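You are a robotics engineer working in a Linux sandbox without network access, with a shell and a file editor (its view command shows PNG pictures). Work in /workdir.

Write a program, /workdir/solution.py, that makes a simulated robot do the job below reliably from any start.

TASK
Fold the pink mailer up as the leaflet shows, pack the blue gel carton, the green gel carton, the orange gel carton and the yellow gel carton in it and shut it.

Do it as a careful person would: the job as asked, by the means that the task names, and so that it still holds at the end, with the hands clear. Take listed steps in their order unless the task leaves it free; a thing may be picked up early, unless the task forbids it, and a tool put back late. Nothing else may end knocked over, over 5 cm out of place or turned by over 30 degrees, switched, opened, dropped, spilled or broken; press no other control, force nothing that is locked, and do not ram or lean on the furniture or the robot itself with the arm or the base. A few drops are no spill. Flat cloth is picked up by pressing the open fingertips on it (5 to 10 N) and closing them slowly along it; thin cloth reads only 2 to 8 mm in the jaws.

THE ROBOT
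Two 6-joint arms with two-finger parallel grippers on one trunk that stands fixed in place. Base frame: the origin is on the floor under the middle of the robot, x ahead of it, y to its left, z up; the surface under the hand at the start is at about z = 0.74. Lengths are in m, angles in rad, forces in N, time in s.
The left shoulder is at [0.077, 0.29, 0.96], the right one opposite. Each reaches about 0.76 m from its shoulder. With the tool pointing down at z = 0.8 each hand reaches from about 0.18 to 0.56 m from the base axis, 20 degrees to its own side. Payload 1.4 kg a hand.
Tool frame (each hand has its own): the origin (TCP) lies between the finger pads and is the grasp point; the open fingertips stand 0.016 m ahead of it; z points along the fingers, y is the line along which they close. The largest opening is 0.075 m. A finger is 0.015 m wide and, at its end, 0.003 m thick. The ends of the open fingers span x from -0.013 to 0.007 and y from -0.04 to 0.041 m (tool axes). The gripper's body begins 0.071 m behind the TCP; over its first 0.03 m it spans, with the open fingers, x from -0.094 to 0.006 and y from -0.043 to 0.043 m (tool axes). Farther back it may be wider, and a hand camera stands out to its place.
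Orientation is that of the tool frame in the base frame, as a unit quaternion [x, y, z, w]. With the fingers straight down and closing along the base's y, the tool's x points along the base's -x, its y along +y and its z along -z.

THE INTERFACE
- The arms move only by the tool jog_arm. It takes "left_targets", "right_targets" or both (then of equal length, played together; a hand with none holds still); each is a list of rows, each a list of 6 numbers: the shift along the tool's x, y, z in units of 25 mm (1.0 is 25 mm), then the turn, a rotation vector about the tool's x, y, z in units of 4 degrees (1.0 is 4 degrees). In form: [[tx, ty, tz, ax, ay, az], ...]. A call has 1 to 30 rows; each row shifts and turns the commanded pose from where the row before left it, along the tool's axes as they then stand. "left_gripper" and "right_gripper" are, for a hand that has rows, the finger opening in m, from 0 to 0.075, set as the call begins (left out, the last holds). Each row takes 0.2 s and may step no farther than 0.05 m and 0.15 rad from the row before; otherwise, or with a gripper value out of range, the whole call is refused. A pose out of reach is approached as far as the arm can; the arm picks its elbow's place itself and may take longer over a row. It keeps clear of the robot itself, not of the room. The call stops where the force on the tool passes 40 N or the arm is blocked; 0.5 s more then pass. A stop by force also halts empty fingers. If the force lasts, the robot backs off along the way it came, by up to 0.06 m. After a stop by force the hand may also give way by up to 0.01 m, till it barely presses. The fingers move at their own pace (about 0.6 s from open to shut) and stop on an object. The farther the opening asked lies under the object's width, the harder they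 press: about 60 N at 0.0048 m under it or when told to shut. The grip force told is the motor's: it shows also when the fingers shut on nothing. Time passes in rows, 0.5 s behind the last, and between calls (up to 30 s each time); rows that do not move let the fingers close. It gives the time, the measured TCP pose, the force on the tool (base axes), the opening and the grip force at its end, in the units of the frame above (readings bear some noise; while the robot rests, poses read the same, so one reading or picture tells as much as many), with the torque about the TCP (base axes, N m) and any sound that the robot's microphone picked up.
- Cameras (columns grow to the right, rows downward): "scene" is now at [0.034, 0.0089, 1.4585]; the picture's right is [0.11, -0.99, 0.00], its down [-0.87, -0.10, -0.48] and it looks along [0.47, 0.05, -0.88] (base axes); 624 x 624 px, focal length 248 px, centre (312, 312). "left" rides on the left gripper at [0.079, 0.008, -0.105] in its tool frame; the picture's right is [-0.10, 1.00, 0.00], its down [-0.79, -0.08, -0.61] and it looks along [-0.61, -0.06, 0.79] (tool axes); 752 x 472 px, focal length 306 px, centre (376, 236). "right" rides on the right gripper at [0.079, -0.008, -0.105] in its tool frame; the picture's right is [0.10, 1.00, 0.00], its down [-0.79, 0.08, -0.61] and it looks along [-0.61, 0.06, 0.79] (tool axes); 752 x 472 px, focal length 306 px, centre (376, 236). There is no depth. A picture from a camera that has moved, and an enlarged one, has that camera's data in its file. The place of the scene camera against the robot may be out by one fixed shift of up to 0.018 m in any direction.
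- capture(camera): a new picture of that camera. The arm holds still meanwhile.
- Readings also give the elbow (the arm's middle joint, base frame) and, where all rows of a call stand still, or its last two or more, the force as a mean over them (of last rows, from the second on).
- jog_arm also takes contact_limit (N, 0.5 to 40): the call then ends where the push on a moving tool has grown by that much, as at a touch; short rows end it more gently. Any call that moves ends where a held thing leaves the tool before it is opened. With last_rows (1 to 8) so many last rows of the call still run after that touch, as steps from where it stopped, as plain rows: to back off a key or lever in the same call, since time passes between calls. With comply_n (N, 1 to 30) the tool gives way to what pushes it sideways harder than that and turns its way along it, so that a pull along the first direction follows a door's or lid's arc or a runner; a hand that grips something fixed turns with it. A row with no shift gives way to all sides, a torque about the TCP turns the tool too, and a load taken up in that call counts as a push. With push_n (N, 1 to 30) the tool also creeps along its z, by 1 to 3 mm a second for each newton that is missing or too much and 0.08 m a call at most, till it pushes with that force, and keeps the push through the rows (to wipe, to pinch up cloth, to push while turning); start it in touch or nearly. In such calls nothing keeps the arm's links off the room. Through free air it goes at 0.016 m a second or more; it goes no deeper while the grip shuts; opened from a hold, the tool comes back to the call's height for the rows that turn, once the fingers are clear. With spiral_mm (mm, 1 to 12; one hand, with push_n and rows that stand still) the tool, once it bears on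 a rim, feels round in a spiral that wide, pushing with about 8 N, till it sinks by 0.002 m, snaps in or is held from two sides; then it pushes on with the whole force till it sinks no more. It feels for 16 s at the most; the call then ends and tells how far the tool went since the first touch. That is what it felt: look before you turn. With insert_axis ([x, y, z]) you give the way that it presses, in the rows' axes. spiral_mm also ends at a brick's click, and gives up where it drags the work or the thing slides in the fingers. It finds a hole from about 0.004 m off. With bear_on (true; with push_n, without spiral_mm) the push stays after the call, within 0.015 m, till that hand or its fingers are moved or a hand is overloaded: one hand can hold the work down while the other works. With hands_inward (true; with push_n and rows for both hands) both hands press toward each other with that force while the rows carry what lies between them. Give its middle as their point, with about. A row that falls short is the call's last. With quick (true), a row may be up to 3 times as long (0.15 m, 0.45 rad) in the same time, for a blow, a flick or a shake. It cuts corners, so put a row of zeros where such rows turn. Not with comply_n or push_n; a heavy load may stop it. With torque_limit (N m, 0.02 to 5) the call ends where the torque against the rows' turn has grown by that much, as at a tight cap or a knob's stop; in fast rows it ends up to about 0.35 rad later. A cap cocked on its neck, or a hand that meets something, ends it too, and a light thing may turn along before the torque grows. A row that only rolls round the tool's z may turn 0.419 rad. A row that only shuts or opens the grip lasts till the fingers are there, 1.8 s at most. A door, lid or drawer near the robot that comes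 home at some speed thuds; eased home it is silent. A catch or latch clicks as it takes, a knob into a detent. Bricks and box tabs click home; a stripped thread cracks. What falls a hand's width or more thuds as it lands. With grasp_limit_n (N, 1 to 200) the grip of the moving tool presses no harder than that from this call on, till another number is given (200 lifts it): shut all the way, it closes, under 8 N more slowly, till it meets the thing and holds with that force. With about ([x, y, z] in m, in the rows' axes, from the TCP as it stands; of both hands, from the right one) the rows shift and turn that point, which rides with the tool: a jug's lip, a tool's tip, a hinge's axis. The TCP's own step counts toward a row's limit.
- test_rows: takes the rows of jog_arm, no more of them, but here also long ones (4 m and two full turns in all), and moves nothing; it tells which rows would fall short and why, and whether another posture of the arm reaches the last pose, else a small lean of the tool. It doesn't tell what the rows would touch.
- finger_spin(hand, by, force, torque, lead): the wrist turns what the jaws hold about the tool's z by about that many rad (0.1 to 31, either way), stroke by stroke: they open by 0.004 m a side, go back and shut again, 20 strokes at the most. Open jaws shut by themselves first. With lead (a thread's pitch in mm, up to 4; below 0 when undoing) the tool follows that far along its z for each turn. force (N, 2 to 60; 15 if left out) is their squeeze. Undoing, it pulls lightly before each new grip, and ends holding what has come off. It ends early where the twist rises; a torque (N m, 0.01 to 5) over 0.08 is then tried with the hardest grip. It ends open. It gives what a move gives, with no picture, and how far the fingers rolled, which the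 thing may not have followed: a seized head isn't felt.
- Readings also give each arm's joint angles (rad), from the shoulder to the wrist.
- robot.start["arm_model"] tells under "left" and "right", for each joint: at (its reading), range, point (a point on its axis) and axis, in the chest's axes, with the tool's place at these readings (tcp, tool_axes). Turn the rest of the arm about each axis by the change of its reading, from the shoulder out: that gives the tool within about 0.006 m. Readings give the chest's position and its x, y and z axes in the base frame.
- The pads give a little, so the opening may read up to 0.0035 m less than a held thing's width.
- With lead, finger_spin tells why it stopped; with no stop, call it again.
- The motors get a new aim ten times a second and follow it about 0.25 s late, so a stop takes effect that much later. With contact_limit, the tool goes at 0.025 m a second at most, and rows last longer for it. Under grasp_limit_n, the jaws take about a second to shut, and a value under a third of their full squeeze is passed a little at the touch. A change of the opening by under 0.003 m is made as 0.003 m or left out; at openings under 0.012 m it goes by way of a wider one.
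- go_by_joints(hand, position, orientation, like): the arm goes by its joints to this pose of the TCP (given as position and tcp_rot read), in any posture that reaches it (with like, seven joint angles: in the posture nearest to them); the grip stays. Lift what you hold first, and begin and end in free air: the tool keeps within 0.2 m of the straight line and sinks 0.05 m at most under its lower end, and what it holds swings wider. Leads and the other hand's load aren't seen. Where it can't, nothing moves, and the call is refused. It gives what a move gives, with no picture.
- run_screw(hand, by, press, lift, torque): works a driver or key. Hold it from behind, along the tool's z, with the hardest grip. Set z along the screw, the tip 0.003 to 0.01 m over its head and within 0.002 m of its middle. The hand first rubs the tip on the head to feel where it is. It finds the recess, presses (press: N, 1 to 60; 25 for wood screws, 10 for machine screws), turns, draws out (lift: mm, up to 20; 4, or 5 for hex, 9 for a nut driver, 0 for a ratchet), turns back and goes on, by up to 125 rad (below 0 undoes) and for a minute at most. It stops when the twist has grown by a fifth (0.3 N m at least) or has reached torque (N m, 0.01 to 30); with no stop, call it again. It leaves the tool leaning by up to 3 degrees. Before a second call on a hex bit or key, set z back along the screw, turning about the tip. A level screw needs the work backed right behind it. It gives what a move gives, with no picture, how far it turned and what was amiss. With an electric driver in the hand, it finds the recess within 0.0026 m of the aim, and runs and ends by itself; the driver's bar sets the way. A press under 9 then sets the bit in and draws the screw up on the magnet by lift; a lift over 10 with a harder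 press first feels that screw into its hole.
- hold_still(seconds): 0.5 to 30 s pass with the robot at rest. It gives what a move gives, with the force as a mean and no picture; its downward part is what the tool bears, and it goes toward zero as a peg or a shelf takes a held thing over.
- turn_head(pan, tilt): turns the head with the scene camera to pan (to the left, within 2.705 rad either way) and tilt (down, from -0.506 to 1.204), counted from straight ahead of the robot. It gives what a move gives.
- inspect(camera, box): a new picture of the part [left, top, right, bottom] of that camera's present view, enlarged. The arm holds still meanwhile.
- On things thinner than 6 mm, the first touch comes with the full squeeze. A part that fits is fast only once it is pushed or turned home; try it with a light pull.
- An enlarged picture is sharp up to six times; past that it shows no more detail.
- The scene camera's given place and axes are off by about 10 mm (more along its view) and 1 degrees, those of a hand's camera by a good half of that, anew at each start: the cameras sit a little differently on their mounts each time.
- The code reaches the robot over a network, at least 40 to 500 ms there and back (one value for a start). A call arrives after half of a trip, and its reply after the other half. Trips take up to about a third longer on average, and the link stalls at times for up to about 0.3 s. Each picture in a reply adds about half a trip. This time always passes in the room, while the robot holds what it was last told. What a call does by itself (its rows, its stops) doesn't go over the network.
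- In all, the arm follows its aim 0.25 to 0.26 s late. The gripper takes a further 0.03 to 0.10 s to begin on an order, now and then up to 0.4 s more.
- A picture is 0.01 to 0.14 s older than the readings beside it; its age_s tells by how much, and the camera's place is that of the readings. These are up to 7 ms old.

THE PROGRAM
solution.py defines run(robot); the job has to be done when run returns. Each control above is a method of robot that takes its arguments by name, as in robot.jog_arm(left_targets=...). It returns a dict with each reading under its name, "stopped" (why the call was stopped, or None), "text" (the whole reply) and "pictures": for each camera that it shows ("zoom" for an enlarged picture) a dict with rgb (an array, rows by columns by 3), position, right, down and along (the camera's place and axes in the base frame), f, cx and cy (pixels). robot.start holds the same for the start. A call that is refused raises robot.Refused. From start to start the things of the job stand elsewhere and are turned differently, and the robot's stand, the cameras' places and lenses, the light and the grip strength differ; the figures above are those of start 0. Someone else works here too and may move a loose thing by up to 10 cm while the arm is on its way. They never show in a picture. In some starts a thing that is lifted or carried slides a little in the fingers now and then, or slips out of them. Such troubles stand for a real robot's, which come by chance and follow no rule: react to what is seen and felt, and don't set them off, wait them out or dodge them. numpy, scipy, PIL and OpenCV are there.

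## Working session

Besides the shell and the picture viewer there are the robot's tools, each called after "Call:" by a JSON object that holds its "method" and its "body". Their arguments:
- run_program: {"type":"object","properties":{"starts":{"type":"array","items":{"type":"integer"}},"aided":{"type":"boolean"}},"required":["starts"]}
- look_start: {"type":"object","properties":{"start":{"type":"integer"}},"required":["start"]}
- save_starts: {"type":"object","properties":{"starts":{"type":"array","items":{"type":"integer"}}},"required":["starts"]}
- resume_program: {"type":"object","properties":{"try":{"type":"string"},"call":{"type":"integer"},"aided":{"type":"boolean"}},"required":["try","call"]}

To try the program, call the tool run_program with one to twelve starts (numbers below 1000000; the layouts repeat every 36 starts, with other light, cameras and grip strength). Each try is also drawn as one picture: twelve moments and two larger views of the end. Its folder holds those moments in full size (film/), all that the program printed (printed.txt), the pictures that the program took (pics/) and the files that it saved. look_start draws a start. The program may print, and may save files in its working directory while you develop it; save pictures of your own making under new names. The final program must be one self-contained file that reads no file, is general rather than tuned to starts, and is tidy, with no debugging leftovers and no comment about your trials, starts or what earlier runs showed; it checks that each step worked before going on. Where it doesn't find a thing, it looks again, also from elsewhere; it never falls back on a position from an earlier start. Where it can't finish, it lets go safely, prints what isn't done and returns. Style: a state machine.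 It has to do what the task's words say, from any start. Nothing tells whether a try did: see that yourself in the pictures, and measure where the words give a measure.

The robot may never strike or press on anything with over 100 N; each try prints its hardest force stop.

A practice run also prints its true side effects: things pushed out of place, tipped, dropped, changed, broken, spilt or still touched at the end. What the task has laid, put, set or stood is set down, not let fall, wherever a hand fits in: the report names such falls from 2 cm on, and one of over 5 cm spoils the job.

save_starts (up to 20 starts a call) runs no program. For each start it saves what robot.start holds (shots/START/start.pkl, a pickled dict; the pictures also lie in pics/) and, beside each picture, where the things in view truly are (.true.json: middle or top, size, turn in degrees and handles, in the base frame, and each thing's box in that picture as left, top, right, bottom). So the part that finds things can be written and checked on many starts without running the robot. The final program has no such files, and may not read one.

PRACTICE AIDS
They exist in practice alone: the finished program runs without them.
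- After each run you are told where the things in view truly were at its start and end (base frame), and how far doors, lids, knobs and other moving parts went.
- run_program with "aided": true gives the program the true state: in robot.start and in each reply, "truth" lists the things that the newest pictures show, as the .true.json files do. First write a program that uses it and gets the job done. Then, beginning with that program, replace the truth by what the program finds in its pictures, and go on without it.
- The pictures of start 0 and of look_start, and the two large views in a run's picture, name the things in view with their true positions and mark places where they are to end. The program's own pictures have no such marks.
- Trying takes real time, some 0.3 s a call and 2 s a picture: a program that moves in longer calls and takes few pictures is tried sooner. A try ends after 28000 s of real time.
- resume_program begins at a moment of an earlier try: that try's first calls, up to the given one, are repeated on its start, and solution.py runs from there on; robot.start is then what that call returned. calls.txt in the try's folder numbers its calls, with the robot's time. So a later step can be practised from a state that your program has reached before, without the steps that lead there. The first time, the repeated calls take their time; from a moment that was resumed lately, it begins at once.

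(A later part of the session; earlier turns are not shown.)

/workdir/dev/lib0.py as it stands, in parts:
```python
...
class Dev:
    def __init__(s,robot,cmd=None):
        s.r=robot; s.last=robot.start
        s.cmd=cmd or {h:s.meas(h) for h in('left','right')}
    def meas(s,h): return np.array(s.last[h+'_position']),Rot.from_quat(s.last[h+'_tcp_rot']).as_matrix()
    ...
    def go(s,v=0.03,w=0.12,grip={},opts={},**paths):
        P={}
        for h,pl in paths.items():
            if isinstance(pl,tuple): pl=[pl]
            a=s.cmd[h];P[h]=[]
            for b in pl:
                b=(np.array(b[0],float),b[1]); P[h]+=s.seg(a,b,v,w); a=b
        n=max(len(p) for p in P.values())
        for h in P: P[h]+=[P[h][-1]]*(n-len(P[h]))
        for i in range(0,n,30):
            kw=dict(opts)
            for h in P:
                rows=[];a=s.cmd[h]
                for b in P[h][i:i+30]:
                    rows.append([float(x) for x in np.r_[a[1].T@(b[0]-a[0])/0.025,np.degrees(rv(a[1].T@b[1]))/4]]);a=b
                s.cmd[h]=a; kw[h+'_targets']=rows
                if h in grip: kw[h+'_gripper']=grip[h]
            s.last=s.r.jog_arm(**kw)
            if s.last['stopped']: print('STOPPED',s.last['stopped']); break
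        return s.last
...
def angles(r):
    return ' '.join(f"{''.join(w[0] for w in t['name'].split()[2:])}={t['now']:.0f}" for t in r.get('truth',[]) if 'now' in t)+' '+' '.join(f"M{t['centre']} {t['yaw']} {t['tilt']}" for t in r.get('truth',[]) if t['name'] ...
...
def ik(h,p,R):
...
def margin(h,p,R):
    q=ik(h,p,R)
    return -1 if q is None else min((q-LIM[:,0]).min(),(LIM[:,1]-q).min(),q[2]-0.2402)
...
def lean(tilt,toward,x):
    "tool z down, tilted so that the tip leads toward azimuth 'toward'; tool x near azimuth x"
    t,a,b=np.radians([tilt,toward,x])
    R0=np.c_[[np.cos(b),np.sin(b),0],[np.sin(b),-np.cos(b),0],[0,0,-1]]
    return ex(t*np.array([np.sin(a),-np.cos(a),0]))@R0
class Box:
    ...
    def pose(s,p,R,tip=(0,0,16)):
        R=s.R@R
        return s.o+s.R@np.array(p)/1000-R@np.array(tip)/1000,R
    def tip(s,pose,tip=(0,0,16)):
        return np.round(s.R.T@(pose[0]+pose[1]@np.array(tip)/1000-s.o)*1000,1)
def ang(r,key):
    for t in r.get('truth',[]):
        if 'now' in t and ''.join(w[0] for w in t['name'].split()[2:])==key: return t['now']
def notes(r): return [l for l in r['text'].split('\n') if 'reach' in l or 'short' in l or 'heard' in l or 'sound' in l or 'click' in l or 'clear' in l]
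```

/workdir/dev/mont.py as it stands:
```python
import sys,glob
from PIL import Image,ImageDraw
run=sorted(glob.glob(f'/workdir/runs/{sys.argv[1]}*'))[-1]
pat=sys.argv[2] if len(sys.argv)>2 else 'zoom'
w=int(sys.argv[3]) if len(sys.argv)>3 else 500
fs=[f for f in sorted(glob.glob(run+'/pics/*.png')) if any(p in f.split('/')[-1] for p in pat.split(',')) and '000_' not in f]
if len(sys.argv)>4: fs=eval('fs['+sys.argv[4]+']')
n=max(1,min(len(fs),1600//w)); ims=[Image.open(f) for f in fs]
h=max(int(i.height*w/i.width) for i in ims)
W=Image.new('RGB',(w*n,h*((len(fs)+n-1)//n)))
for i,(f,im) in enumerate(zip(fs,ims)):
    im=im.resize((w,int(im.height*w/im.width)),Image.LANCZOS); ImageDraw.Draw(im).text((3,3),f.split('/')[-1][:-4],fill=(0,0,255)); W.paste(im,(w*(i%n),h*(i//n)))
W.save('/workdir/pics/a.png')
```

Call:
{"method": "run_program", "body": {"starts": [7], "aided": true}}

```text
start 7: the program ran to its end; ended at 44 s after 21 calls; force stops 0; side effects: box is still touched; picture: runs/010_start7/film.png
truly, at the start (base frame, m): pink mailer middle [0.402, -0.069, 0.741], turned -71.0 degrees; blue gel carton middle [0.419, -0.454, 0.766], turned -90.0 degrees; pink mailer inside top [0.406, -0.068, 0.743], turned -71.0 degrees; green gel carton middle [0.489, -0.457, 0.766], turned -95.0 degrees; orange gel carton middle [0.559, -0.461, 0.766], turned -92.0 degrees; yellow gel carton middle [0.629, -0.465, 0.766], turned -96.0 degrees; pink mailer front wall middle [0.309, -0.1, 0.741], turned to 0.0 degrees (shut 90.0, open 0.0); pink mailer left front ear middle [0.267, 0.028, 0.741], turned to -0.0 degrees (shut 90.0, open 0.0); pink mailer left outer wall middle [0.357, 0.064, 0.741], turned to 0.0 degrees (shut 90.0, open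 0.0); pink mailer left wall top middle [0.346, 0.097, 0.741], turned to 0.0 degrees (shut 90.0, open 0.0); pink mailer left inner wall middle [0.335, 0.129, 0.741], turned to 0.0 degrees (shut 90.0, open 0.0); pink mailer right front ear middle [0.353, -0.227, 0.741], turned to -0.0 degrees (shut 90.0, open 0.0); pink mailer back wall middle [0.495, -0.038, 0.741], turned to -0.0 degrees (shut 90.0, open 0.0); pink mailer left back ear middle [0.451, 0.09, 0.741], turned to 0.0 degrees (shut 90.0, open 0.0); pink mailer right outer wall middle [0.446, -0.202, 0.741], turned to 0.0 degrees (shut 90.0, open 0.0); pink mailer right wall top middle [0.458, -0.235, 0.741], turned to 0.0 degrees (shut 90.0, open 0.0)
truly, at the end (base frame, m): pink mailer middle [0.402, -0.069, 0.741], turned -71.0 degrees; blue gel carton middle [0.419, -0.454, 0.766], turned -90.0 degrees; pink mailer inside top [0.406, -0.068, 0.743], turned -71.0 degrees; green gel carton middle [0.489, -0.457, 0.766], turned -95.0 degrees; orange gel carton middle [0.559, -0.461, 0.766], turned -92.0 degrees; yellow gel carton middle [0.629, -0.465, 0.766], turned -96.0 degrees; pink mailer back wall middle [0.495, -0.038, 0.742], turned to 0.0 degrees (shut 90.0, open 0.0); pink mailer front wall middle [0.309, -0.1, 0.742], turned to 0.0 degrees (shut 90.0, open 0.0); pink mailer left outer wall middle [0.357, 0.064, 0.741], turned to 0.0 degrees (shut 90.0, open 0.0); pink mailer right inner wall middle [0.469, -0.267, 0.742], turned to -0.7 degrees (shut 90.0, open 0.0); pink mailer right wall top middle [0.458, -0.235, 0.742], turned to -0.6 degrees (shut 90.0, open 0.0); pink mailer left back ear middle [0.451, 0.09, 0.742], turned to 0.0 degrees (shut 90.0, open 0.0); pink mailer right outer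 wall middle [0.447, -0.202, 0.742], turned to 0.7 degrees (shut 90.0, open 0.0); pink mailer left front ear middle [0.267, 0.028, 0.742], turned to 0.0 degrees (shut 90.0, open 0.0); pink mailer left wall top middle [0.346, 0.097, 0.741], turned to -0.0 degrees (shut 90.0, open 0.0); pink mailer right back ear middle [0.537, -0.166, 0.742], turned to 0.0 degrees (shut 90.0, open 0.0)
truly, parts that move: pink mailer front wall turns from 90 (shut) to 0 (open) degrees: 0 at the start, 0 to 0 on the way, 0 at the end; pink mailer left front ear turns from 90 (shut) to 0 (open) degrees: -0 at the start, -0 to -0 on the way, 0 at the end; pink mailer left outer wall turns from 90 (shut) to 0 (open) degrees: 0 at the start, 0 to 0 on the way, 0 at the end; pink mailer left wall top turns from 90 (shut) to 0 (open) degrees: 0 at the start, 0 to 0 on the way, -0 at the end; pink mailer left inner wall turns from 90 (shut) to 0 (open) degrees: 0 at the start, 0 to 0 on the way, 0 at the end; pink mailer right front ear turns from 90 (shut) to 0 (open) degrees: -0 at the start, -0 to -0 on the way, 0 at the end; pink mailer back wall turns from 90 (shut) to 0 (open) degrees: -0 at the start, -0 to -0 on the way, 0 at the end; pink mailer left back ear turns from 90 (shut) to 0 (open) degrees: 0 at the start, 0 to 0 on the way, 0 at the end
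[-17.7  -0.6   1.3] [4.6, -2.0, 10.4]
down [259.3   3.    3.3] F [1.3 1.3 3.1] [0.0, -0.0, -0.0] [0.402, -0.069
in [235.2   0.5  -1.7] F [6.4 4.4 0.2] [-0.0, -0.0, -0.0] [0.402, -0.069
 z4 [234.9   0.5  -0.6] F [ 5.6  4.3 -1.9] [0.0, -0.0, 0.0] [0.402, -0.069
 z8 [234.8   0.1   1.6] F [ 5.6  2.6 -3. ] [1.0, -0.0, 0.0] [0.402, -0.069
 z12 [234.8   0.1   5.7] F [ 5.5  2.9 -2.2] [2.1, 0.7, 0.5] [0.402, -0.069
 z16 [234.6   0.1   8.4] F [ 3.9  0.6 -3. ] [2.8, 1.4, 1.1] [0.402, -0.069
 z20 [234.5   0.1  10.4] F [ 4.  -0.2 -3. ] [3.3, 1.8, 1.5] [0.402, -0.069
 z30 [233.1   0.3  21. ] F [ 4.4 -0.2 -2.4] [5.6, 4.3, 3.8] [0.402, -0.069
 z40 [231.   -0.2  30.8] F [ 1.5 -4.  -1.5] [8.1, 6.3, 5.7] [0.402, -0.069
 200 z60 [205.9  -1.7  52. ] F [ 0.  -2.7 -1.2] [0.7, -0.6, -0.7] [0.402, -0.069
 185 z80 [189.2  -3.8  70.5] F [-0.  -5.1 -3.2] [0.7, -0.6, -0.7] [0.402, -0.069
 165 z95 [170.   -3.2  85.7] F [ 0.9  1.5 -2.8] [0.7, -0.6, -0.7] [0.402, -0.069
away [259.9  -0.   97.5] F [-4.3 -8.9 -1.4] [0.7, -0.6, -0.7] [0.402, -0.069
later [260.2   0.2  97.6] F [-3.2 -5.9  0.1] [0.7, -0.6, -0.7] [0.402, -0.069
```

```bash
cd /workdir; python3 dev/mont.py 010 right 400
```

```text
(no output)
```

View /workdir/pics/a.png

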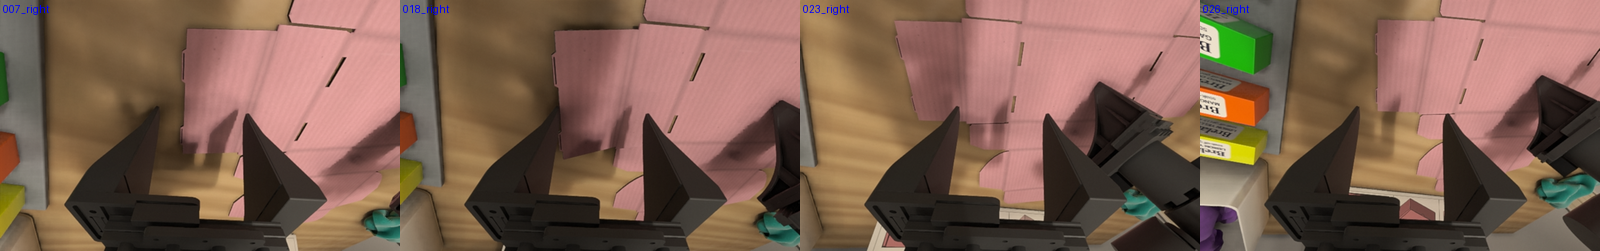

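```bash
cd /workdir; cat > solution.py <<'E'
import sys,os,pickle; sys.path.insert(0,'/workdir/dev')
from lib0 import *
def run(robot):
    d=Dev(robot); b=Box(robot.start['truth'])
    RH=lean(15,-20,-110); RP=lean(10,180,-90)
    T=(0,37.5,16) if RP[0,1]>0 else (0,-37.5,16)
    def rep(tag):
        print(tag,b.tip(d.meas('right'),T),'F',np.round(b.R.T@d.last['right_wrist_force'],1),[ang(d.last,k) for k in('row','rwt','riw')],angles(d.last).split('M')[-1][:14],*notes(d.last))
    d.go(left=b.pose([-20,0,100],RH),right=b.pose([255,0,120],RP,T),grip={'left':0,'right':0.075})
    d.go(left=b.pose([-20,0,-5],RH),v=0.01)
    d.go(left=b.pose([-30,0,-30],RH),v=0.01)
    d.go(right=[b.pose([255,0,20],RP,T),b.pose([255,0,-4],RP,T)],v=0.01)
    robot.capture(camera='right')
    d.go(right=b.pose([210,0,-4],RP,T),v=0.005); rep(f'in')
    d.go(right=b.pose([210,0,22],RP,T),v=0.01); rep(f'up')
    for t in (25,40,55):
        d.go(right=b.pose([210,0,22],lean(t,180,-90),T),w=0.07); rep(f' tilt{t}')
    robot.capture(camera='right')
    RP=lean(55,180,-90)
    d.go(right=b.pose([190,0,20],RP,T),v=0.01); rep(f'under')
    d.go(right=b.pose([190,0,20],RP,T),grip={'right':0.075}); robot.capture(camera='right')
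    for u,z in ((170,40),(260,30),(200,5),(150,40),(260,30),(200,5),(130,45),(260,30),(200,5)):
        d.go(right=b.pose([u,0,z],RP,T),v=0.01); rep(f' {u} z{z}')
    robot.capture(camera='right')
    d.last=robot.hold_still(seconds=5); rep('later')
E
```

```text
(no output)
```

Call:
{"method": "run_program", "body": {"starts": [7], "aided": true}}

```text
start 7: the program ran to its end; ended at 57 s after 25 calls; force stops 0; side effects: box is still touched; box right inner is still touched; picture: runs/011_start7/film.png
truly, at the start (base frame, m): pink mailer middle [0.402, -0.069, 0.741], turned -71.0 degrees; blue gel carton middle [0.419, -0.454, 0.766], turned -90.0 degrees; pink mailer inside top [0.406, -0.068, 0.743], turned -71.0 degrees; green gel carton middle [0.489, -0.457, 0.766], turned -95.0 degrees; orange gel carton middle [0.559, -0.461, 0.766], turned -92.0 degrees; yellow gel carton middle [0.629, -0.465, 0.766], turned -96.0 degrees; pink mailer front wall middle [0.309, -0.1, 0.741], turned to 0.0 degrees (shut 90.0, open 0.0); pink mailer left front ear middle [0.267, 0.028, 0.741], turned to -0.0 degrees (shut 90.0, open 0.0); pink mailer left outer wall middle [0.357, 0.064, 0.741], turned to 0.0 degrees (shut 90.0, open 0.0); pink mailer left wall top middle [0.346, 0.097, 0.741], turned to 0.0 degrees (shut 90.0, open 0.0); pink mailer left inner wall middle [0.335, 0.129, 0.741], turned to 0.0 degrees (shut 90.0, open 0.0); pink mailer right front ear middle [0.353, -0.227, 0.741], turned to -0.0 degrees (shut 90.0, open 0.0); pink mailer back wall middle [0.495, -0.038, 0.741], turned to -0.0 degrees (shut 90.0, open 0.0); pink mailer left back ear middle [0.451, 0.09, 0.741], turned to 0.0 degrees (shut 90.0,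 open 0.0); pink mailer right outer wall middle [0.446, -0.202, 0.741], turned to 0.0 degrees (shut 90.0, open 0.0); pink mailer right wall top middle [0.458, -0.235, 0.741], turned to 0.0 degrees (shut 90.0, open 0.0)
truly, at the end (base frame, m): pink mailer middle [0.399, -0.043, 0.741], turned -72.0 degrees; blue gel carton middle [0.419, -0.454, 0.766], turned -90.0 degrees; pink mailer inside top [0.402, -0.042, 0.743], turned -72.0 degrees; green gel carton middle [0.489, -0.457, 0.766], turned -95.0 degrees; orange gel carton middle [0.559, -0.461, 0.766], turned -92.0 degrees; yellow gel carton middle [0.629, -0.465, 0.766], turned -96.0 degrees; pink mailer right wall top middle [0.452, -0.21, 0.741], turned to -0.1 degrees (shut 90.0, open 0.0); pink mailer right outer wall middle [0.441, -0.176, 0.742], turned to 0.0 degrees (shut 90.0, open 0.0); pink mailer right inner wall middle [0.462, -0.242, 0.741], turned to 0.1 degrees (shut 90.0, open 0.0); pink mailer back wall middle [0.492, -0.013, 0.742], turned to 0.0 degrees (shut 90.0, open 0.0); pink mailer front wall middle [0.305, -0.073, 0.742], turned to 0.0 degrees (shut 90.0, open 0.0); pink mailer right front ear middle [0.348, -0.201, 0.742], turned to 0.0 degrees (shut 90.0, open 0.0); pink mailer right back ear middle [0.532, -0.142, 0.742], turned to 0.0 degrees (shut 90.0, open 0.0); pink mailer left outer wall middle [0.356, 0.09, 0.742], turned to 0.0 degrees (shut 90.0, open 0.0); pink mailer left back ear middle [0.45, 0.115, 0.742], turned to 0.0 degrees (shut 90.0, open 0.0); pink mailer left front ear middle [0.265, 0.056, 0.742], turned to 0.0 degrees (shut 90.0, open 0.0)
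truly, parts that move: pink mailer front wall turns from 90 (shut) to 0 (open) degrees: 0 at the start, 0 to 0 on the way, 0 at the end; pink mailer left front ear turns from 90 (shut) to 0 (open) degrees: -0 at the start, -0 to -0 on the way, 0 at the end; pink mailer left outer wall turns from 90 (shut) to 0 (open) degrees: 0 at the start, 0 to 0 on the way, 0 at the end; pink mailer left wall top turns from 90 (shut) to 0 (open) degrees: 0 at the start, 0 to 0 on the way, 0 at the end; pink mailer left inner wall turns from 90 (shut) to 0 (open) degrees: 0 at the start, 0 to 0 on the way, 0 at the end; pink mailer right front ear turns from 90 (shut) to 0 (open) degrees: -0 at the start, -0 to -0 on the way, 0 at the end; pink mailer back wall turns from 90 (shut) to 0 (open) degrees: -0 at the start, -0 to -0 on the way, 0 at the end; pink mailer left back ear turns from 90 (shut) to 0 (open) degrees: 0 at the start, 0 to 0 on the way, 0 at the end
in [235.1  -0.2  -2.1] F [ 6.7  5.6 -0.1] [0.0, -0.0, -0.0] [0.402, -0.069
up [233.9  -0.4  14.7] F [ 4.2 -0.1 -2. ] [4.2, 2.9, 2.6] [0.402, -0.069
 tilt25 [232.7  -0.4  24.5] F [-0.3 -6.3 -0.3] [5.4, 5.7, 5.2] [0.402, -0.069
 tilt40 [234.    0.   21.2] F [ -3.3 -12.    1.2] [3.6, 5.6, 5.2] [0.402, -0.069
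 tilt55 [235.2   0.3  18. ] F [ -4.2 -11.7   1.6] [2.4, 5.0, 4.9] [0.402, -0.069 right hand out of reach, approached as far as the arm can: row 3 (row 3: joint 4 at its end (1 is at the shoulder); short by 0.004 m and 0.07 rad)
under [228.8   1.2   4.1] F [16.5  8.9 -2.1] [0.0, 0.6, 0.6] [0.401, -0.062
 170 z40 [208.8   3.   20.2] F [12.   6.3 -0.5] [2.9, 4.8, 4.7] [0.399, -0.044
 260 z30 [203.4   1.   38.1] F [0.9 3.4 0.4] [-0.0, 0.4, 0.5] [0.399, -0.043 right hand out of reach, approached as far as the arm can: row 5 (row 5: joint 4 at its end (1 is at the shoulder); short by 0.008 m and 0.0 rad)
 200 z5 [160.7  -2.6   7.2] F [7.1 6.8 2.2] [0.0, -0.1, 0.1] [0.399, -0.043
 150 z40 [96.9 -4.1 22.3] F [ 3.5  5.7 -1.9] [-0.0, 0.0, 0.1] [0.399, -0.043
 260 z30 [200.9   0.   38.5] F [-6.2 -8.1  1. ] [-0.0, 0.0, 0.1] [0.399, -0.043
 200 z5 [160.2  -2.4   7. ] F [8.9 9.2 2.9] [0.0, -0.1, 0.1] [0.399, -0.043
 130 z45 [76.8 -4.1 23.7] F [ 1.9  0.6 -0.2] [-0.0, 0.1, 0.1] [0.399, -0.043
 260 z30 [202.    0.4  38.9] F [-5.8 -8.8  0.8] [-0.0, 0.1, 0.1] [0.399, -0.043
 200 z5 [160.2  -2.5   7. ] F [7.  6.4 2.9] [0.0, -0.1, 0.1] [0.399, -0.043
later [157.   -2.3   6.7] F [5.  4.9 2. ] [0.0, -0.1, 0.1] [0.399, -0.043
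```

```bash
cd /workdir; python3 dev/mont.py 011 right 400
```

```text
(no output)
```

View /workdir/pics/a.png

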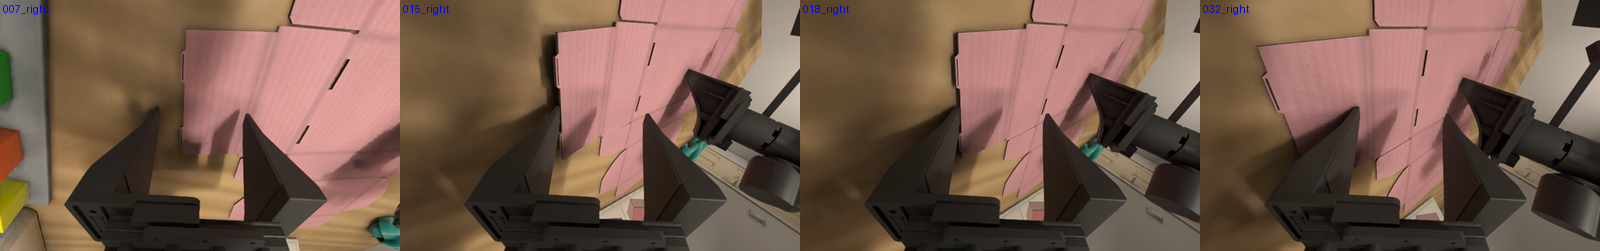

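```bash
cd /workdir
cat >> dev/lib0.py <<'E'
def servo(d,h,pose,n=3,v=0.01,tol=0.002):
    p,R=pose
    for i in range(n):
        m=d.meas(h); c=d.cmd[h]
        if i and np.linalg.norm(p-m[0])<tol: break
        d.go(**{h:(c[0]+(p-m[0]),R@m[1].T@c[1])},v=v)
E
cat > solution.py <<'E'
import sys,os,pickle; sys.path.insert(0,'/workdir/dev')
from lib0 import *
def run(robot):
    d=Dev(robot); b=Box(robot.start['truth'])
    RH=lean(15,-20,-110); RP=lean(45,135,45)
    def rep(tag):
        print(tag,b.tip(d.meas('right')),'off',np.round(b.tip(d.cmd['right'])-b.tip(d.meas('right'))),[ang(d.last,k) for k in('row','rwt','riw')],angles(d.last).split('M')[-1][:14],*notes(d.last))
    d.go(left=b.pose([-20,0,100],RH),grip={'left':0})
    d.go(left=b.pose([-20,0,-5],RH),v=0.01)
    d.go(left=b.pose([-30,0,-25],RH),v=0.01)
    d.go(left=b.pose([20,-50,-25],RH),v=0.005)
    b=Box(d.last['truth']); print(b.o)
    print(ik('right',*b.pose([265,-85,-25],RP)),ik('right',*b.pose([100,0,60],RP)))
    d.go(right=[b.pose([265,-85,100],RP),b.pose([265,-85,-30],RP)],grip={'right':0})
    d.go(right=b.pose([222,-42,-30],RP),v=0.01); rep('under')
    robot.capture(camera='right')
    d.go(right=b.pose([222,-42,10],RP),v=0.01); rep('up')
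    RP=lean(45,160,70)
    d.go(right=b.pose([205,-20,10],RP),v=0.01); rep('in')
    robot.capture(camera='right')
    def out():
        d.go(right=b.pose([200,-20,10],RP),v=0.01); rep('   back')
    for u,z in ((190,30),(170,40),(150,45),(130,50),(110,50)):
        servo(d,'right',b.pose([u,-20,z],RP)); rep(f' {u} z{z}')
        out()
    robot.capture(camera='right')
    d.last=robot.hold_still(seconds=10); rep('later')
E
```

```text
(no output)
```

Call:
{"method": "run_program", "body": {"starts": [3], "aided": true}}

```text
start 3: the program ran to its end; ended at 114 s after 42 calls; force stops 0; side effects: box is still touched; picture: runs/012_start3/film.png
truly, at the start (base frame, m): pink mailer middle [0.39, 0.106, 0.741], turned -77.0 degrees; blue gel carton middle [0.635, -0.099, 0.766], turned -144.0 degrees; pink mailer inside top [0.394, 0.107, 0.743], turned -77.0 degrees; green gel carton middle [0.674, -0.157, 0.766], turned -149.0 degrees; orange gel carton middle [0.712, -0.215, 0.766], turned -146.0 degrees; yellow gel carton middle [0.751, -0.274, 0.766], turned -150.0 degrees; pink mailer front wall middle [0.294, 0.083, 0.741], turned to 0.0 degrees (shut 90.0, open 0.0); pink mailer left front ear middle [0.265, 0.215, 0.741], turned to -0.0 degrees (shut 90.0, open 0.0); pink mailer left outer wall middle [0.358, 0.242, 0.741], turned to 0.0 degrees (shut 90.0, open 0.0); pink mailer right front ear middle [0.326, -0.048, 0.741], turned to -0.0 degrees (shut 90.0, open 0.0); pink mailer back wall middle [0.485, 0.128, 0.741], turned to -0.0 degrees (shut 90.0, open 0.0); pink mailer left wall top middle [0.35, 0.276, 0.741], turned to 0.0 degrees (shut 90.0, open 0.0); pink mailer right outer wall middle [0.422, -0.03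, 0.741], turned to 0.0 degrees (shut 90.0, open 0.0); pink mailer right inner wall middle [0.437, -0.098, 0.741], turned to 0.0 degrees (shut 90.0, open 0.0); pink mailer left back ear middle [0.453, 0.259, 0.741], turned to 0.0 degrees (shut 90.0, open 0.0); pink mailer left inner wall middle [0.342, 0.309, 0.741], turned to 0.0 degrees (shut 90.0, open 0.0)
truly, at the end (base frame, m): pink mailer middle [0.381, 0.078, 0.741], turned -76.0 degrees; blue gel carton middle [0.635, -0.099, 0.766], turned -144.0 degrees; pink mailer inside top [0.385, 0.079, 0.743], turned -76.0 degrees; green gel carton middle [0.674, -0.157, 0.766], turned -149.0 degrees; orange gel carton middle [0.712, -0.215, 0.766], turned -146.0 degrees; yellow gel carton middle [0.751, -0.274, 0.766], turned -150.0 degrees; pink mailer back wall middle [0.477, 0.102, 0.741], turned to 0.0 degrees (shut 90.0, open 0.0); pink mailer front wall middle [0.286, 0.054, 0.742], turned to 0.0 degrees (shut 90.0, open 0.0); pink mailer left outer wall middle [0.348, 0.214, 0.742], turned to 0.0 degrees (shut 90.0, open 0.0); pink mailer left back ear middle [0.443, 0.232, 0.742], turned to 0.0 degrees (shut 90.0, open 0.0); pink mailer left front ear middle [0.255, 0.186, 0.742], turned to -0.0 degrees (shut 90.0, open 0.0); pink mailer left wall top middle [0.339, 0.248, 0.742], turned to -0.0 degrees (shut 90.0, open 0.0); pink mailer right outer wall middle [0.415, -0.058, 0.742], turned to 0.0 degrees (shut 90.0, open 0.0); pink mailer left inner wall middle [0.331, 0.281, 0.742], turned to -0.0 degrees (shut 90.0, open 0.0); pink mailer right back ear middle [0.508, -0.029, 0.742], turned to 0.0 degrees (shut 90.0, open 0.0); pink mailer right front ear middle [0.32, -0.076, 0.742], turned to 0.0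 degrees (shut 90.0, open 0.0)
truly, parts that move: pink mailer front wall turns from 90 (shut) to 0 (open) degrees: 0 at the start, 0 to 0 on the way, 0 at the end; pink mailer left front ear turns from 90 (shut) to 0 (open) degrees: -0 at the start, -0 to -0 on the way, -0 at the end; pink mailer left outer wall turns from 90 (shut) to 0 (open) degrees: 0 at the start, 0 to 0 on the way, 0 at the end; pink mailer right front ear turns from 90 (shut) to 0 (open) degrees: -0 at the start, -0 to -0 on the way, 0 at the end; pink mailer back wall turns from 90 (shut) to 0 (open) degrees: -0 at the start, -0 to -0 on the way, 0 at the end; pink mailer left wall top turns from 90 (shut) to 0 (open) degrees: 0 at the start, 0 to 0 on the way, -0 at the end; pink mailer right outer wall turns from 90 (shut) to 0 (open) degrees: 0 at the start, 0 to 0 on the way, 0 at the end; pink mailer right inner wall turns from 90 (shut) to 0 (open) degrees: 0 at the start, 0 to 0 on the way, -0 at the end
2 (row 2: joint 6 at its end (1 is at the shoulder); short by 0.007 m and 0.105 rad)
 190 z30 [225.7 -29.6 142.9] off [-122.   40. -488.] [0.0, 0.0, -0.0] [0.382, 0.081, right hand out of reach, approached as far as the arm can: row 1 (row 1: joint 6 at its end (1 is at the shoulder); short by 0.008 m and 0.035 rad)
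   back [242.4 -67.2 423.1] off [ -42.   47. -413.] [0.0, None, None] [0.382, 0.081, right hand out of reach, approached as far as the arm can: row 1 (row 1: joint 4 at its end (1 is at the shoulder); short by 0.01 m and 0.035 rad)
 170 z40 [209.5 -49.6 137.8] off [-128.  140. -714.] [0.0, 0.0, -0.0] [0.382, 0.08,  right hand out of reach, approached as far as the arm can: row 1 (row 1: joint 6 at its end (1 is at the shoulder); short by 0.008 m and 0.035 rad)
   back [241.2 -26.1 422.2] off [ -41.    6. -412.] [0.0, None, None] [0.382, 0.08,  right hand out of reach, approached as far as the arm can: row 1 (row 1: joint 4 at its end (1 is at the shoulder); short by 0.009 m and 0.035 rad)
 150 z45 [178.3  13.9 129. ] off [ -98.  -93. -677.] [0.0, -0.0, -0.0] [0.382, 0.079, right hand out of reach, approached as far as the arm can: row 1 (row 1: joint 6 at its end (1 is at the shoulder); short by 0.007 m and 0.035 rad)
   back [210.5 -47.7 413.2] off [ -10.   28. -403.] [0.0, None, None] [0.382, 0.079, right hand out of reach, approached as far as the arm can: row 1 (row 1: joint 4 at its end (1 is at the shoulder); short by 0.008 m and 0.035 rad)
 130 z50 [167.  -20.6 123.3] off [ -93.   32. -630.] [0.0, -0.0, -0.0] [0.382, 0.079, right hand out of reach, approached as far as the arm can: row 1 (row 1: joint 6 at its end (1 is at the shoulder); short by 0.008 m and 0.035 rad)
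   back [184.9 -38.  406.4] off [  15.   18. -396.] [0.0, None, None] [0.382, 0.079, right hand out of reach, approached as far as the arm can: row 1 (row 1: joint 4 at its end (1 is at the shoulder); short by 0.011 m and 0.035 rad)
 110 z50 [129.6 -12.5 107.2] off [ -19.   -3. -578.] [0.0, -0.0, -0.0] [0.382, 0.078, right hand out of reach, approached as far as the arm can: row 1 (row 1: joint 6 at its end (1 is at the shoulder); short by 0.007 m and 0.035 rad)
   back [172.5 -42.3 400.4] off [  28.   22. -390.] [0.0, None, None] [0.381, 0.078, right hand out of reach, approached as far as the arm can: row 1 (row 1: joint 4 at its end (1 is at the shoulder); short by 0.006 m and 0.035 rad)
later [172.  -42.3 400.8] off [  28.   22. -391.] [0.0, None, None] [0.381, 0.078,
```

```bash
cd /workdir; python3 dev/mont.py 012 right 500
```

```text
(no output)
```

View /workdir/pics/a.png

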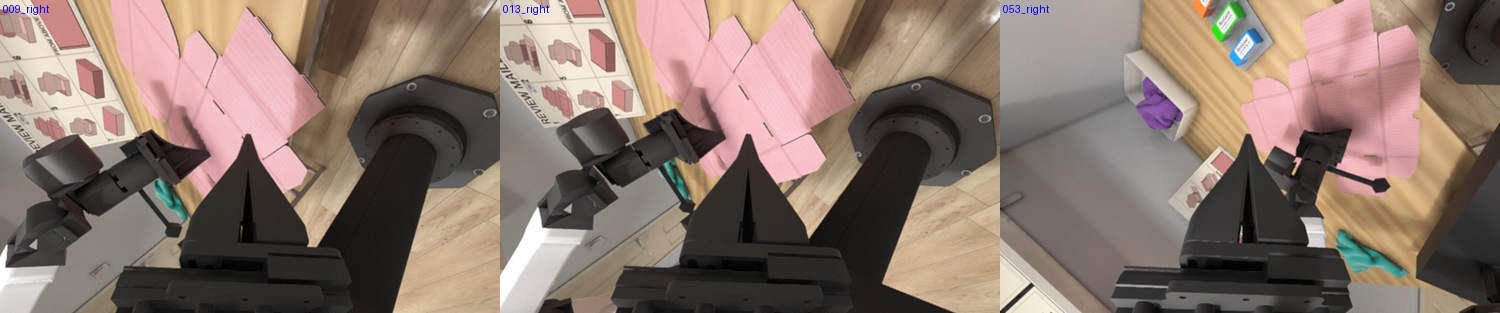

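```bash
cd /workdir; head -3 runs/012*/printed.txt | cut -c1-250; python3 - <<'E'
s=open('dev/lib0.py').read()
s=s.replace("        n=max(len(p) for p in P.values())\n","""        for h in P:
            for b in P[h]:
                if margin(h,*b)<0.01: raise Exception(f'infeasible {h} {b[0]} {ik(h,*b)}')
        n=max(len(p) for p in P.values())
""")
s=s.replace("            if s.last['stopped']:","            s.log.append((dict(s.cmd),{k:v for k,v in s.last.items() if k not in('pictures','text')}))\n            if 'short by' in s.last['text']: raise Exception(str(notes(s.last)))\n            if s.last['stopped']:")
s=s.replace("s.r=robot; s.last=robot.start","s.r=robot; s.last=robot.start; s.log=[]")
open('dev/lib0.py','w').write(s)
import sys; sys.path.insert(0,'dev')
from lib0 import *
b=Box([dict(name='pink mailer',centre=[0.382,0.08,0.741],yaw=-76)])
for t,a,x in((45,135,225),(40,150,240),(40,150,-60)):
  print(ik('right',*b.pose([265,-85,-30],lean(t,a,x))),ik('right',*b.pose([110,0,50],lean(t,a,x))))
E
sed -i 's/RP=lean(45,135,45)/RP=lean(45,135,225)/; s/lean(45,160,70)/lean(45,160,250)/' solution.py
```

```text
[0.383 0.082 0.74 ]
[ 0.0811  0.7219  2.7811 -0.8891  0.6121 -2.3491] [ 0.6812  0.4393  2.4008 -0.453   0.2439 -1.8223]
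under [231.8 -43.  106.6] off [ -10.    1. -137.] [0.0, 0.0, 0.0] [0.383, 0.081,
[-0.1124  0.743   2.4404 -0.4357  0.6986  0.5737] [ 0.4124  0.5573  2.2221 -0.3219  0.4217  1.1056]
[-0.0721  0.7499  2.2158  0.005   0.6803  0.2678] [0.3922 0.6295 1.966  0.0649 0.5274 0.8037]
[ 0.0382  0.6262  2.3161 -0.0569  0.6569 -0.642 ] [ 0.4859  0.5692  1.9512  0.0947  0.4821 -0.1498]
```

Call:
{"method": "run_program", "body": {"starts": [3], "aided": true}}

```text
start 3: the program ran to its end; ended at 63 s after 31 calls; force stops 0; side effects: box is still touched; picture: runs/013_start3/film.png
truly, at the start (base frame, m): pink mailer middle [0.39, 0.106, 0.741], turned -77.0 degrees; blue gel carton middle [0.635, -0.099, 0.766], turned -144.0 degrees; pink mailer inside top [0.394, 0.107, 0.743], turned -77.0 degrees; green gel carton middle [0.674, -0.157, 0.766], turned -149.0 degrees; orange gel carton middle [0.712, -0.215, 0.766], turned -146.0 degrees; yellow gel carton middle [0.751, -0.274, 0.766], turned -150.0 degrees; pink mailer front wall middle [0.294, 0.083, 0.741], turned to 0.0 degrees (shut 90.0, open 0.0); pink mailer left front ear middle [0.265, 0.215, 0.741], turned to -0.0 degrees (shut 90.0, open 0.0); pink mailer left outer wall middle [0.358, 0.242, 0.741], turned to 0.0 degrees (shut 90.0, open 0.0); pink mailer right front ear middle [0.326, -0.048, 0.741], turned to -0.0 degrees (shut 90.0, open 0.0); pink mailer back wall middle [0.485, 0.128, 0.741], turned to -0.0 degrees (shut 90.0, open 0.0); pink mailer left wall top middle [0.35, 0.276, 0.741], turned to 0.0 degrees (shut 90.0, open 0.0); pink mailer right outer wall middle [0.422, -0.03, 0.741], turned to 0.0 degrees (shut 90.0, open 0.0); pink mailer right inner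 wall middle [0.437, -0.098, 0.741], turned to 0.0 degrees (shut 90.0, open 0.0); pink mailer left back ear middle [0.453, 0.259, 0.741], turned to 0.0 degrees (shut 90.0, open 0.0); pink mailer left inner wall middle [0.342, 0.309, 0.741], turned to 0.0 degrees (shut 90.0, open 0.0)
truly, at the end (base frame, m): pink mailer middle [0.387, 0.082, 0.741], turned -73.0 degrees; blue gel carton middle [0.635, -0.099, 0.766], turned -144.0 degrees; pink mailer inside top [0.391, 0.084, 0.743], turned -73.0 degrees; green gel carton middle [0.674, -0.157, 0.766], turned -149.0 degrees; orange gel carton middle [0.712, -0.215, 0.766], turned -146.0 degrees; yellow gel carton middle [0.751, -0.274, 0.766], turned -150.0 degrees; pink mailer right inner wall middle [0.442, -0.092, 0.809], turned to 0.3 degrees (shut 90.0, open 0.0); pink mailer right wall top middle [0.434, -0.068, 0.786], turned to 0.6 degrees (shut 90.0, open 0.0); pink mailer right outer wall middle [0.426, -0.043, 0.763], turned to 41.8 degrees (shut 90.0, open 0.0); pink mailer right front ear middle [0.335, -0.075, 0.742], turned to 0.0 degrees (shut 90.0, open 0.0); pink mailer front wall middle [0.294, 0.053, 0.742], turned to 0.0 degrees (shut 90.0, open 0.0); pink mailer back wall middle [0.481, 0.112, 0.741], turned to 0.0 degrees (shut 90.0, open 0.0); pink mailer left outer wall middle [0.345, 0.216, 0.742], turned to 0.0 degrees (shut 90.0, open 0.0); pink mailer left front ear middle [0.254, 0.182, 0.742], turned to 0.0 degrees (shut 90.0, open 0.0); pink mailer left back ear middle [0.439, 0.24, 0.742], turned to 0.0 degrees (shut 90.0, open 0.0); pink mailer left wall top middle [0.334, 0.249, 0.742], turned to -0.0 degrees (shut 90.0, open 0.0)
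truly, parts that move: pink mailer front wall turns from 90 (shut) to 0 (open) degrees: 0 at the start, 0 to 0 on the way, 0 at the end; pink mailer left front ear turns from 90 (shut) to 0 (open) degrees: -0 at the start, -0 to -0 on the way, 0 at the end; pink mailer left outer wall turns from 90 (shut) to 0 (open) degrees: 0 at the start, 0 to 0 on the way, 0 at the end; pink mailer right front ear turns from 90 (shut) to 0 (open) degrees: -0 at the start, -0 to -0 on the way, 0 at the end; pink mailer back wall turns from 90 (shut) to 0 (open) degrees: -0 at the start, -0 to -0 on the way, 0 at the end; pink mailer left wall top turns from 90 (shut) to 0 (open) degrees: 0 at the start, 0 to 0 on the way, -0 at the end; pink mailer right outer wall turns from 90 (shut) to 0 (open) degrees: 0 at the start, 0 to 86.5 on the way, 41.8 at the end; pink mailer right inner wall turns from 90 (shut) to 0 (open) degrees: 0 at the start, -0.8 to 11.3 on the way, 0.3 at the end
[0.383 0.083 0.74 ]
[-0.1013  0.7212  2.4445 -0.4266  0.6943  0.5871] [ 0.447   0.5338  2.2034 -0.2913  0.3997  1.1347]
under [224.9 -48.6 -30.6] off [-3.  7.  1.] [0.0, -0.0, -0.0] [0.383, 0.082,
up [223.8 -50.1   1.6] off [-2.  8.  8.] [8.3, 3.9, 3.4] [0.383, 0.082,
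in [221.4 -35.1   1.8] off [-16.  15.   8.] [7.4, 6.9, 6.5] [0.387, 0.083,
 190 z30 [190.7 -16.4  31.5] off [ 0. -3.  6.] [29.9, 8.0, 7.3] [0.387, 0.083,
   back [200.5 -21.5  11.3] off [-0.  2. -1.] [23.0, 5.7, 5.3] [0.387, 0.083,
 170 z40 [168.4 -19.8  39.5] off [-1.  1.  7.] [39.3, 8.6, 7.8] [0.387, 0.083,
   back [198.5 -20.8   9.3] off [2. 1. 1.] [26.2, 3.9, 3.7] [0.387, 0.083,
 150 z45 [149.2 -20.1  45.1] off [-2.  1.  4.] [49.0, 7.4, 6.9] [0.387, 0.083,
   back [200.2 -20.9  11.1] off [-0.  1. -1.] [27.0, 2.6, 2.5] [0.387, 0.083,
 130 z50 [130.8 -19.7  49. ] off [-9.  2. 15.] [64.6, 1.3, 1.4] [0.387, 0.083,
   back [200.4 -22.3  10.8] off [-0.  2. -1.] [29.9, 1.3, 1.4] [0.387, 0.083,
 110 z50 [109.9 -18.2  49.6] off [-8.  0. 11.] [86.5, -0.7, -0.8] [0.387, 0.083,
   back [199.4 -20.3  13.7] off [ 1.  0. -4.] [41.8, 0.6, 0.3] [0.387, 0.083,
later [199.9 -19.8  13.8] off [ 0. -0. -4.] [41.8, 0.6, 0.3] [0.387, 0.082,
```

```bash
cd /workdir; tail -2 runs/013*/calls.txt; cat > solution.py <<'E'
import sys,os,pickle; sys.path.insert(0,'/workdir/dev')
from lib0 import *
def run(robot):
    d=Dev(robot); b=Box(robot.start['truth'])
    RP=lean(45,160,250)
    def rep(tag):
        print(tag,b.tip(d.meas('right')),'off',np.round(b.tip(d.cmd['right'])-b.tip(d.meas('right'))),[ang(d.last,k) for k in('row','rwt','riw')],angles(d.last).split('M')[-1][:14],*notes(d.last))
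    RH=lean(30,0,-90)
    m=b.tip(d.meas('left'))
    d.go(left=[b.pose([m[0],m[1],50],b.R.T@d.meas('left')[1]),b.pose([-85,0,40],RH),b.pose([-85,0,0],RH),b.pose([-95,0,-10],RH)])
    d.cmd['left']=d.cmd['left']
    print(b.tip(d.meas('left')),d.last['left_wrist_force'])
    RP=lean(30,170,260)
    d.go(right=b.pose([170,0,30],RP))
    for a in (90,110,130,150,170,180):
        path=[b.pose([108+48*np.cos(x)+4*np.sin(x),0,48*np.sin(x)-4*np.cos(x)],RP) for x in np.radians(np.arange(50,a+1,10))]
        d.go(right=path,v=0.015); servo(d,'right',path[-1],2); rep(f'fold {a}')
        if a in(130,180): robot.capture(camera='right')
        d.go(right=path[::-1],v=0.015); d.go(right=b.pose([170,0,25],RP)); rep('   back')
    robot.capture(camera='right')
    d.last=robot.hold_still(seconds=30); rep('later')
E
```

```text
30 51.7 s capture
31 62.6 s hold_still
```

Call:
{"method": "resume_program", "body": {"try": "013_start3", "call": 31, "aided": true}}

```text
start 3: the program ran to its end; ended at 151 s after 35 calls; force stops 0; side effects: box is still touched; picture: runs/014_start3/film.png
truly, at the start (base frame, m): pink mailer middle [0.39, 0.106, 0.741], turned -77.0 degrees; blue gel carton middle [0.635, -0.099, 0.766], turned -144.0 degrees; pink mailer inside top [0.394, 0.107, 0.743], turned -77.0 degrees; green gel carton middle [0.674, -0.157, 0.766], turned -149.0 degrees; orange gel carton middle [0.712, -0.215, 0.766], turned -146.0 degrees; yellow gel carton middle [0.751, -0.274, 0.766], turned -150.0 degrees; pink mailer front wall middle [0.294, 0.083, 0.741], turned to 0.0 degrees (shut 90.0, open 0.0); pink mailer left front ear middle [0.265, 0.215, 0.741], turned to -0.0 degrees (shut 90.0, open 0.0); pink mailer left outer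 wall middle [0.358, 0.242, 0.741], turned to 0.0 degrees (shut 90.0, open 0.0); pink mailer right front ear middle [0.326, -0.048, 0.741], turned to -0.0 degrees (shut 90.0, open 0.0); pink mailer back wall middle [0.485, 0.128, 0.741], turned to -0.0 degrees (shut 90.0, open 0.0); pink mailer left wall top middle [0.35, 0.276, 0.741], turned to 0.0 degrees (shut 90.0, open 0.0); pink mailer right outer wall middle [0.422, -0.03, 0.741], turned to 0.0 degrees (shut 90.0, open 0.0); pink mailer right inner wall middle [0.437, -0.098, 0.741], turned to 0.0 degrees (shut 90.0, open 0.0); pink mailer left back ear middle [0.453, 0.259, 0.741], turned to 0.0 degrees (shut 90.0, open 0.0); pink mailer left inner wall middle [0.342, 0.309, 0.741], turned to 0.0 degrees (shut 90.0, open 0.0)
truly, at the end (base frame, m): pink mailer middle [0.386, 0.081, 0.741], turned -72.0 degrees; blue gel carton middle [0.635, -0.099, 0.766], turned -144.0 degrees; pink mailer inside top [0.39, 0.083, 0.743], turned -72.0 degrees; green gel carton middle [0.674, -0.157, 0.766], turned -149.0 degrees; yellow gel carton middle [0.751, -0.274, 0.766], turned -150.0 degrees; pink mailer left outer wall middle [0.344, 0.215, 0.742], turned to 0.0 degrees (shut 90.0, open 0.0); pink mailer right outer wall middle [0.419, -0.025, 0.773], turned to 83.4 degrees (shut 90.0, open 0.0); pink mailer right wall top middle [0.421, -0.029, 0.808], turned to -0.0 degrees (shut 90.0, open 0.0); pink mailer left front ear middle [0.253, 0.181, 0.742], turned to 0.0 degrees (shut 90.0, open 0.0); pink mailer right inner wall middle [0.422, -0.033, 0.842], turned to -0.2 degrees (shut 90.0, open 0.0); pink mailer left wall top middle [0.333, 0.248, 0.742], turned to -0.0 degrees (shut 90.0, open 0.0); pink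 mailer front wall middle [0.292, 0.052, 0.741], turned to 0.0 degrees (shut 90.0, open 0.0); pink mailer right front ear middle [0.334, -0.076, 0.742], turned to 0.0 degrees (shut 90.0, open 0.0); pink mailer right back ear middle [0.519, -0.018, 0.742], turned to 0.0 degrees (shut 90.0, open 0.0); pink mailer left inner wall middle [0.323, 0.281, 0.742], turned to -0.0 degrees (shut 90.0, open 0.0); pink mailer left back ear middle [0.437, 0.239, 0.742], turned to 0.0 degrees (shut 90.0, open 0.0)
truly, parts that move: pink mailer front wall turns from 90 (shut) to 0 (open) degrees: 0 at the start, 0 to 0 on the way, 0 at the end; pink mailer left front ear turns from 90 (shut) to 0 (open) degrees: -0 at the start, -0 to -0 on the way, 0 at the end; pink mailer left outer wall turns from 90 (shut) to 0 (open) degrees: 0 at the start, 0 to 0 on the way, 0 at the end; pink mailer right front ear turns from 90 (shut) to 0 (open) degrees: -0 at the start, -0 to -0 on the way, 0 at the end; pink mailer back wall turns from 90 (shut) to 0 (open) degrees: -0 at the start, -0 to -0 on the way, 0 at the end; pink mailer left wall top turns from 90 (shut) to 0 (open) degrees: 0 at the start, 0 to 0 on the way, -0 at the end; pink mailer right outer wall turns from 90 (shut) to 0 (open) degrees: 0 at the start, 0 to 142.3 on the way, 83.4 at the end; pink mailer right inner wall turns from 90 (shut) to 0 (open) degrees: 0 at the start, -6.1 to 11.3 on the way, -0.2 at the end
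[-78.2 -31.8   4.6] [-0.8, 9.5, 26.9]
fold 90 [113.2  -0.8  46. ] off [-7.  9.  7.] [76.0, 1.4, 1.4] [0.385, 0.083,
   back [170.5   1.3  26.6] off [-0. -1. -2.] [49.0, 1.7, 1.5] [0.385, 0.083,
fold 110 [93.9 -0.6 45.6] off [-5.  3.  1.] [98.2, 0.1, -0.1] [0.385, 0.083,
   back [171.8   0.8  23.1] off [-2. -1.  2.] [49.4, 1.2, 0.9] [0.385, 0.083,
fold 130 [81.1 -0.4 38.5] off [-7.  0. -2.] [116.2, 0.5, 0.2] [0.385, 0.083,
   back [169.4   3.8  26.4] off [ 1. -4. -1.] [59.3, 0.5, 0.3] [0.385, 0.083,
fold 150 [67.4  1.5 28.8] off [-2. -5. -8.] [138.8, -0.2, -0.4] [0.385, 0.083,
   back [170.2   1.5  25.2] off [-0. -2. -0.] [74.1, -0.2, -0.4] [0.385, 0.082,
fold 170 [67.3 -4.1 21.9] off [-21.  13. -33.] [141.7, -0.0, -0.2] [0.385, 0.082,
   back [168.4   1.4  25.4] off [ 2. -1. -0.] [81.2, -0.0, -0.2] [0.385, 0.082,
fold 180 [66.5 -4.1 20. ] off [-22.  13. -54.] [142.3, -0.0, -0.2] [0.386, 0.082,
   back [169.1  -0.1  25.7] off [ 1.  0. -1.] [83.4, -0.0, -0.2] [0.386, 0.082,
later [169.7   1.3  25.6] off [ 0. -1. -1.] [83.4, -0.0, -0.2] [0.386, 0.081,
```

```bash
cd /workdir; python3 - <<'E'
s=open('solution.py').read()
i=s.index("    for a in (90,110")
s=s[:i]+'''    for a,T in ((100,0),(100,0),(100,10),(100,30),(100,90),(150,0),(150,10),(150,30),(150,90),(175,0),(175,30)):
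        path=[b.pose([108+48*np.cos(x)+4*np.sin(x),0,48*np.sin(x)-4*np.cos(x)],RP) for x in np.radians(np.arange(50,a+1,25))]
        d.go(right=path,v=0.015); a0=ang(d.last,'row')
        for i in range(0,T,30): d.last=robot.hold_still(seconds=min(30,T))
        a1=ang(d.last,'row')
        d.go(right=path[::-1]+[b.pose([175,0,20],RP)],v=0.02); a2=ang(d.last,'row')
        d.last=robot.hold_still(seconds=5); print(a,T,a0,a1,'rest',a2,ang(d.last,'row'))
'''
s=s.replace("b.pose([-85,0,0],RH),b.pose([-95,0,-10],RH)])","b.pose([-85,0,0],RH)]);robot.capture(camera='right')")
open('solution.py','w').write(s)
E
```

```text
(no output)
```

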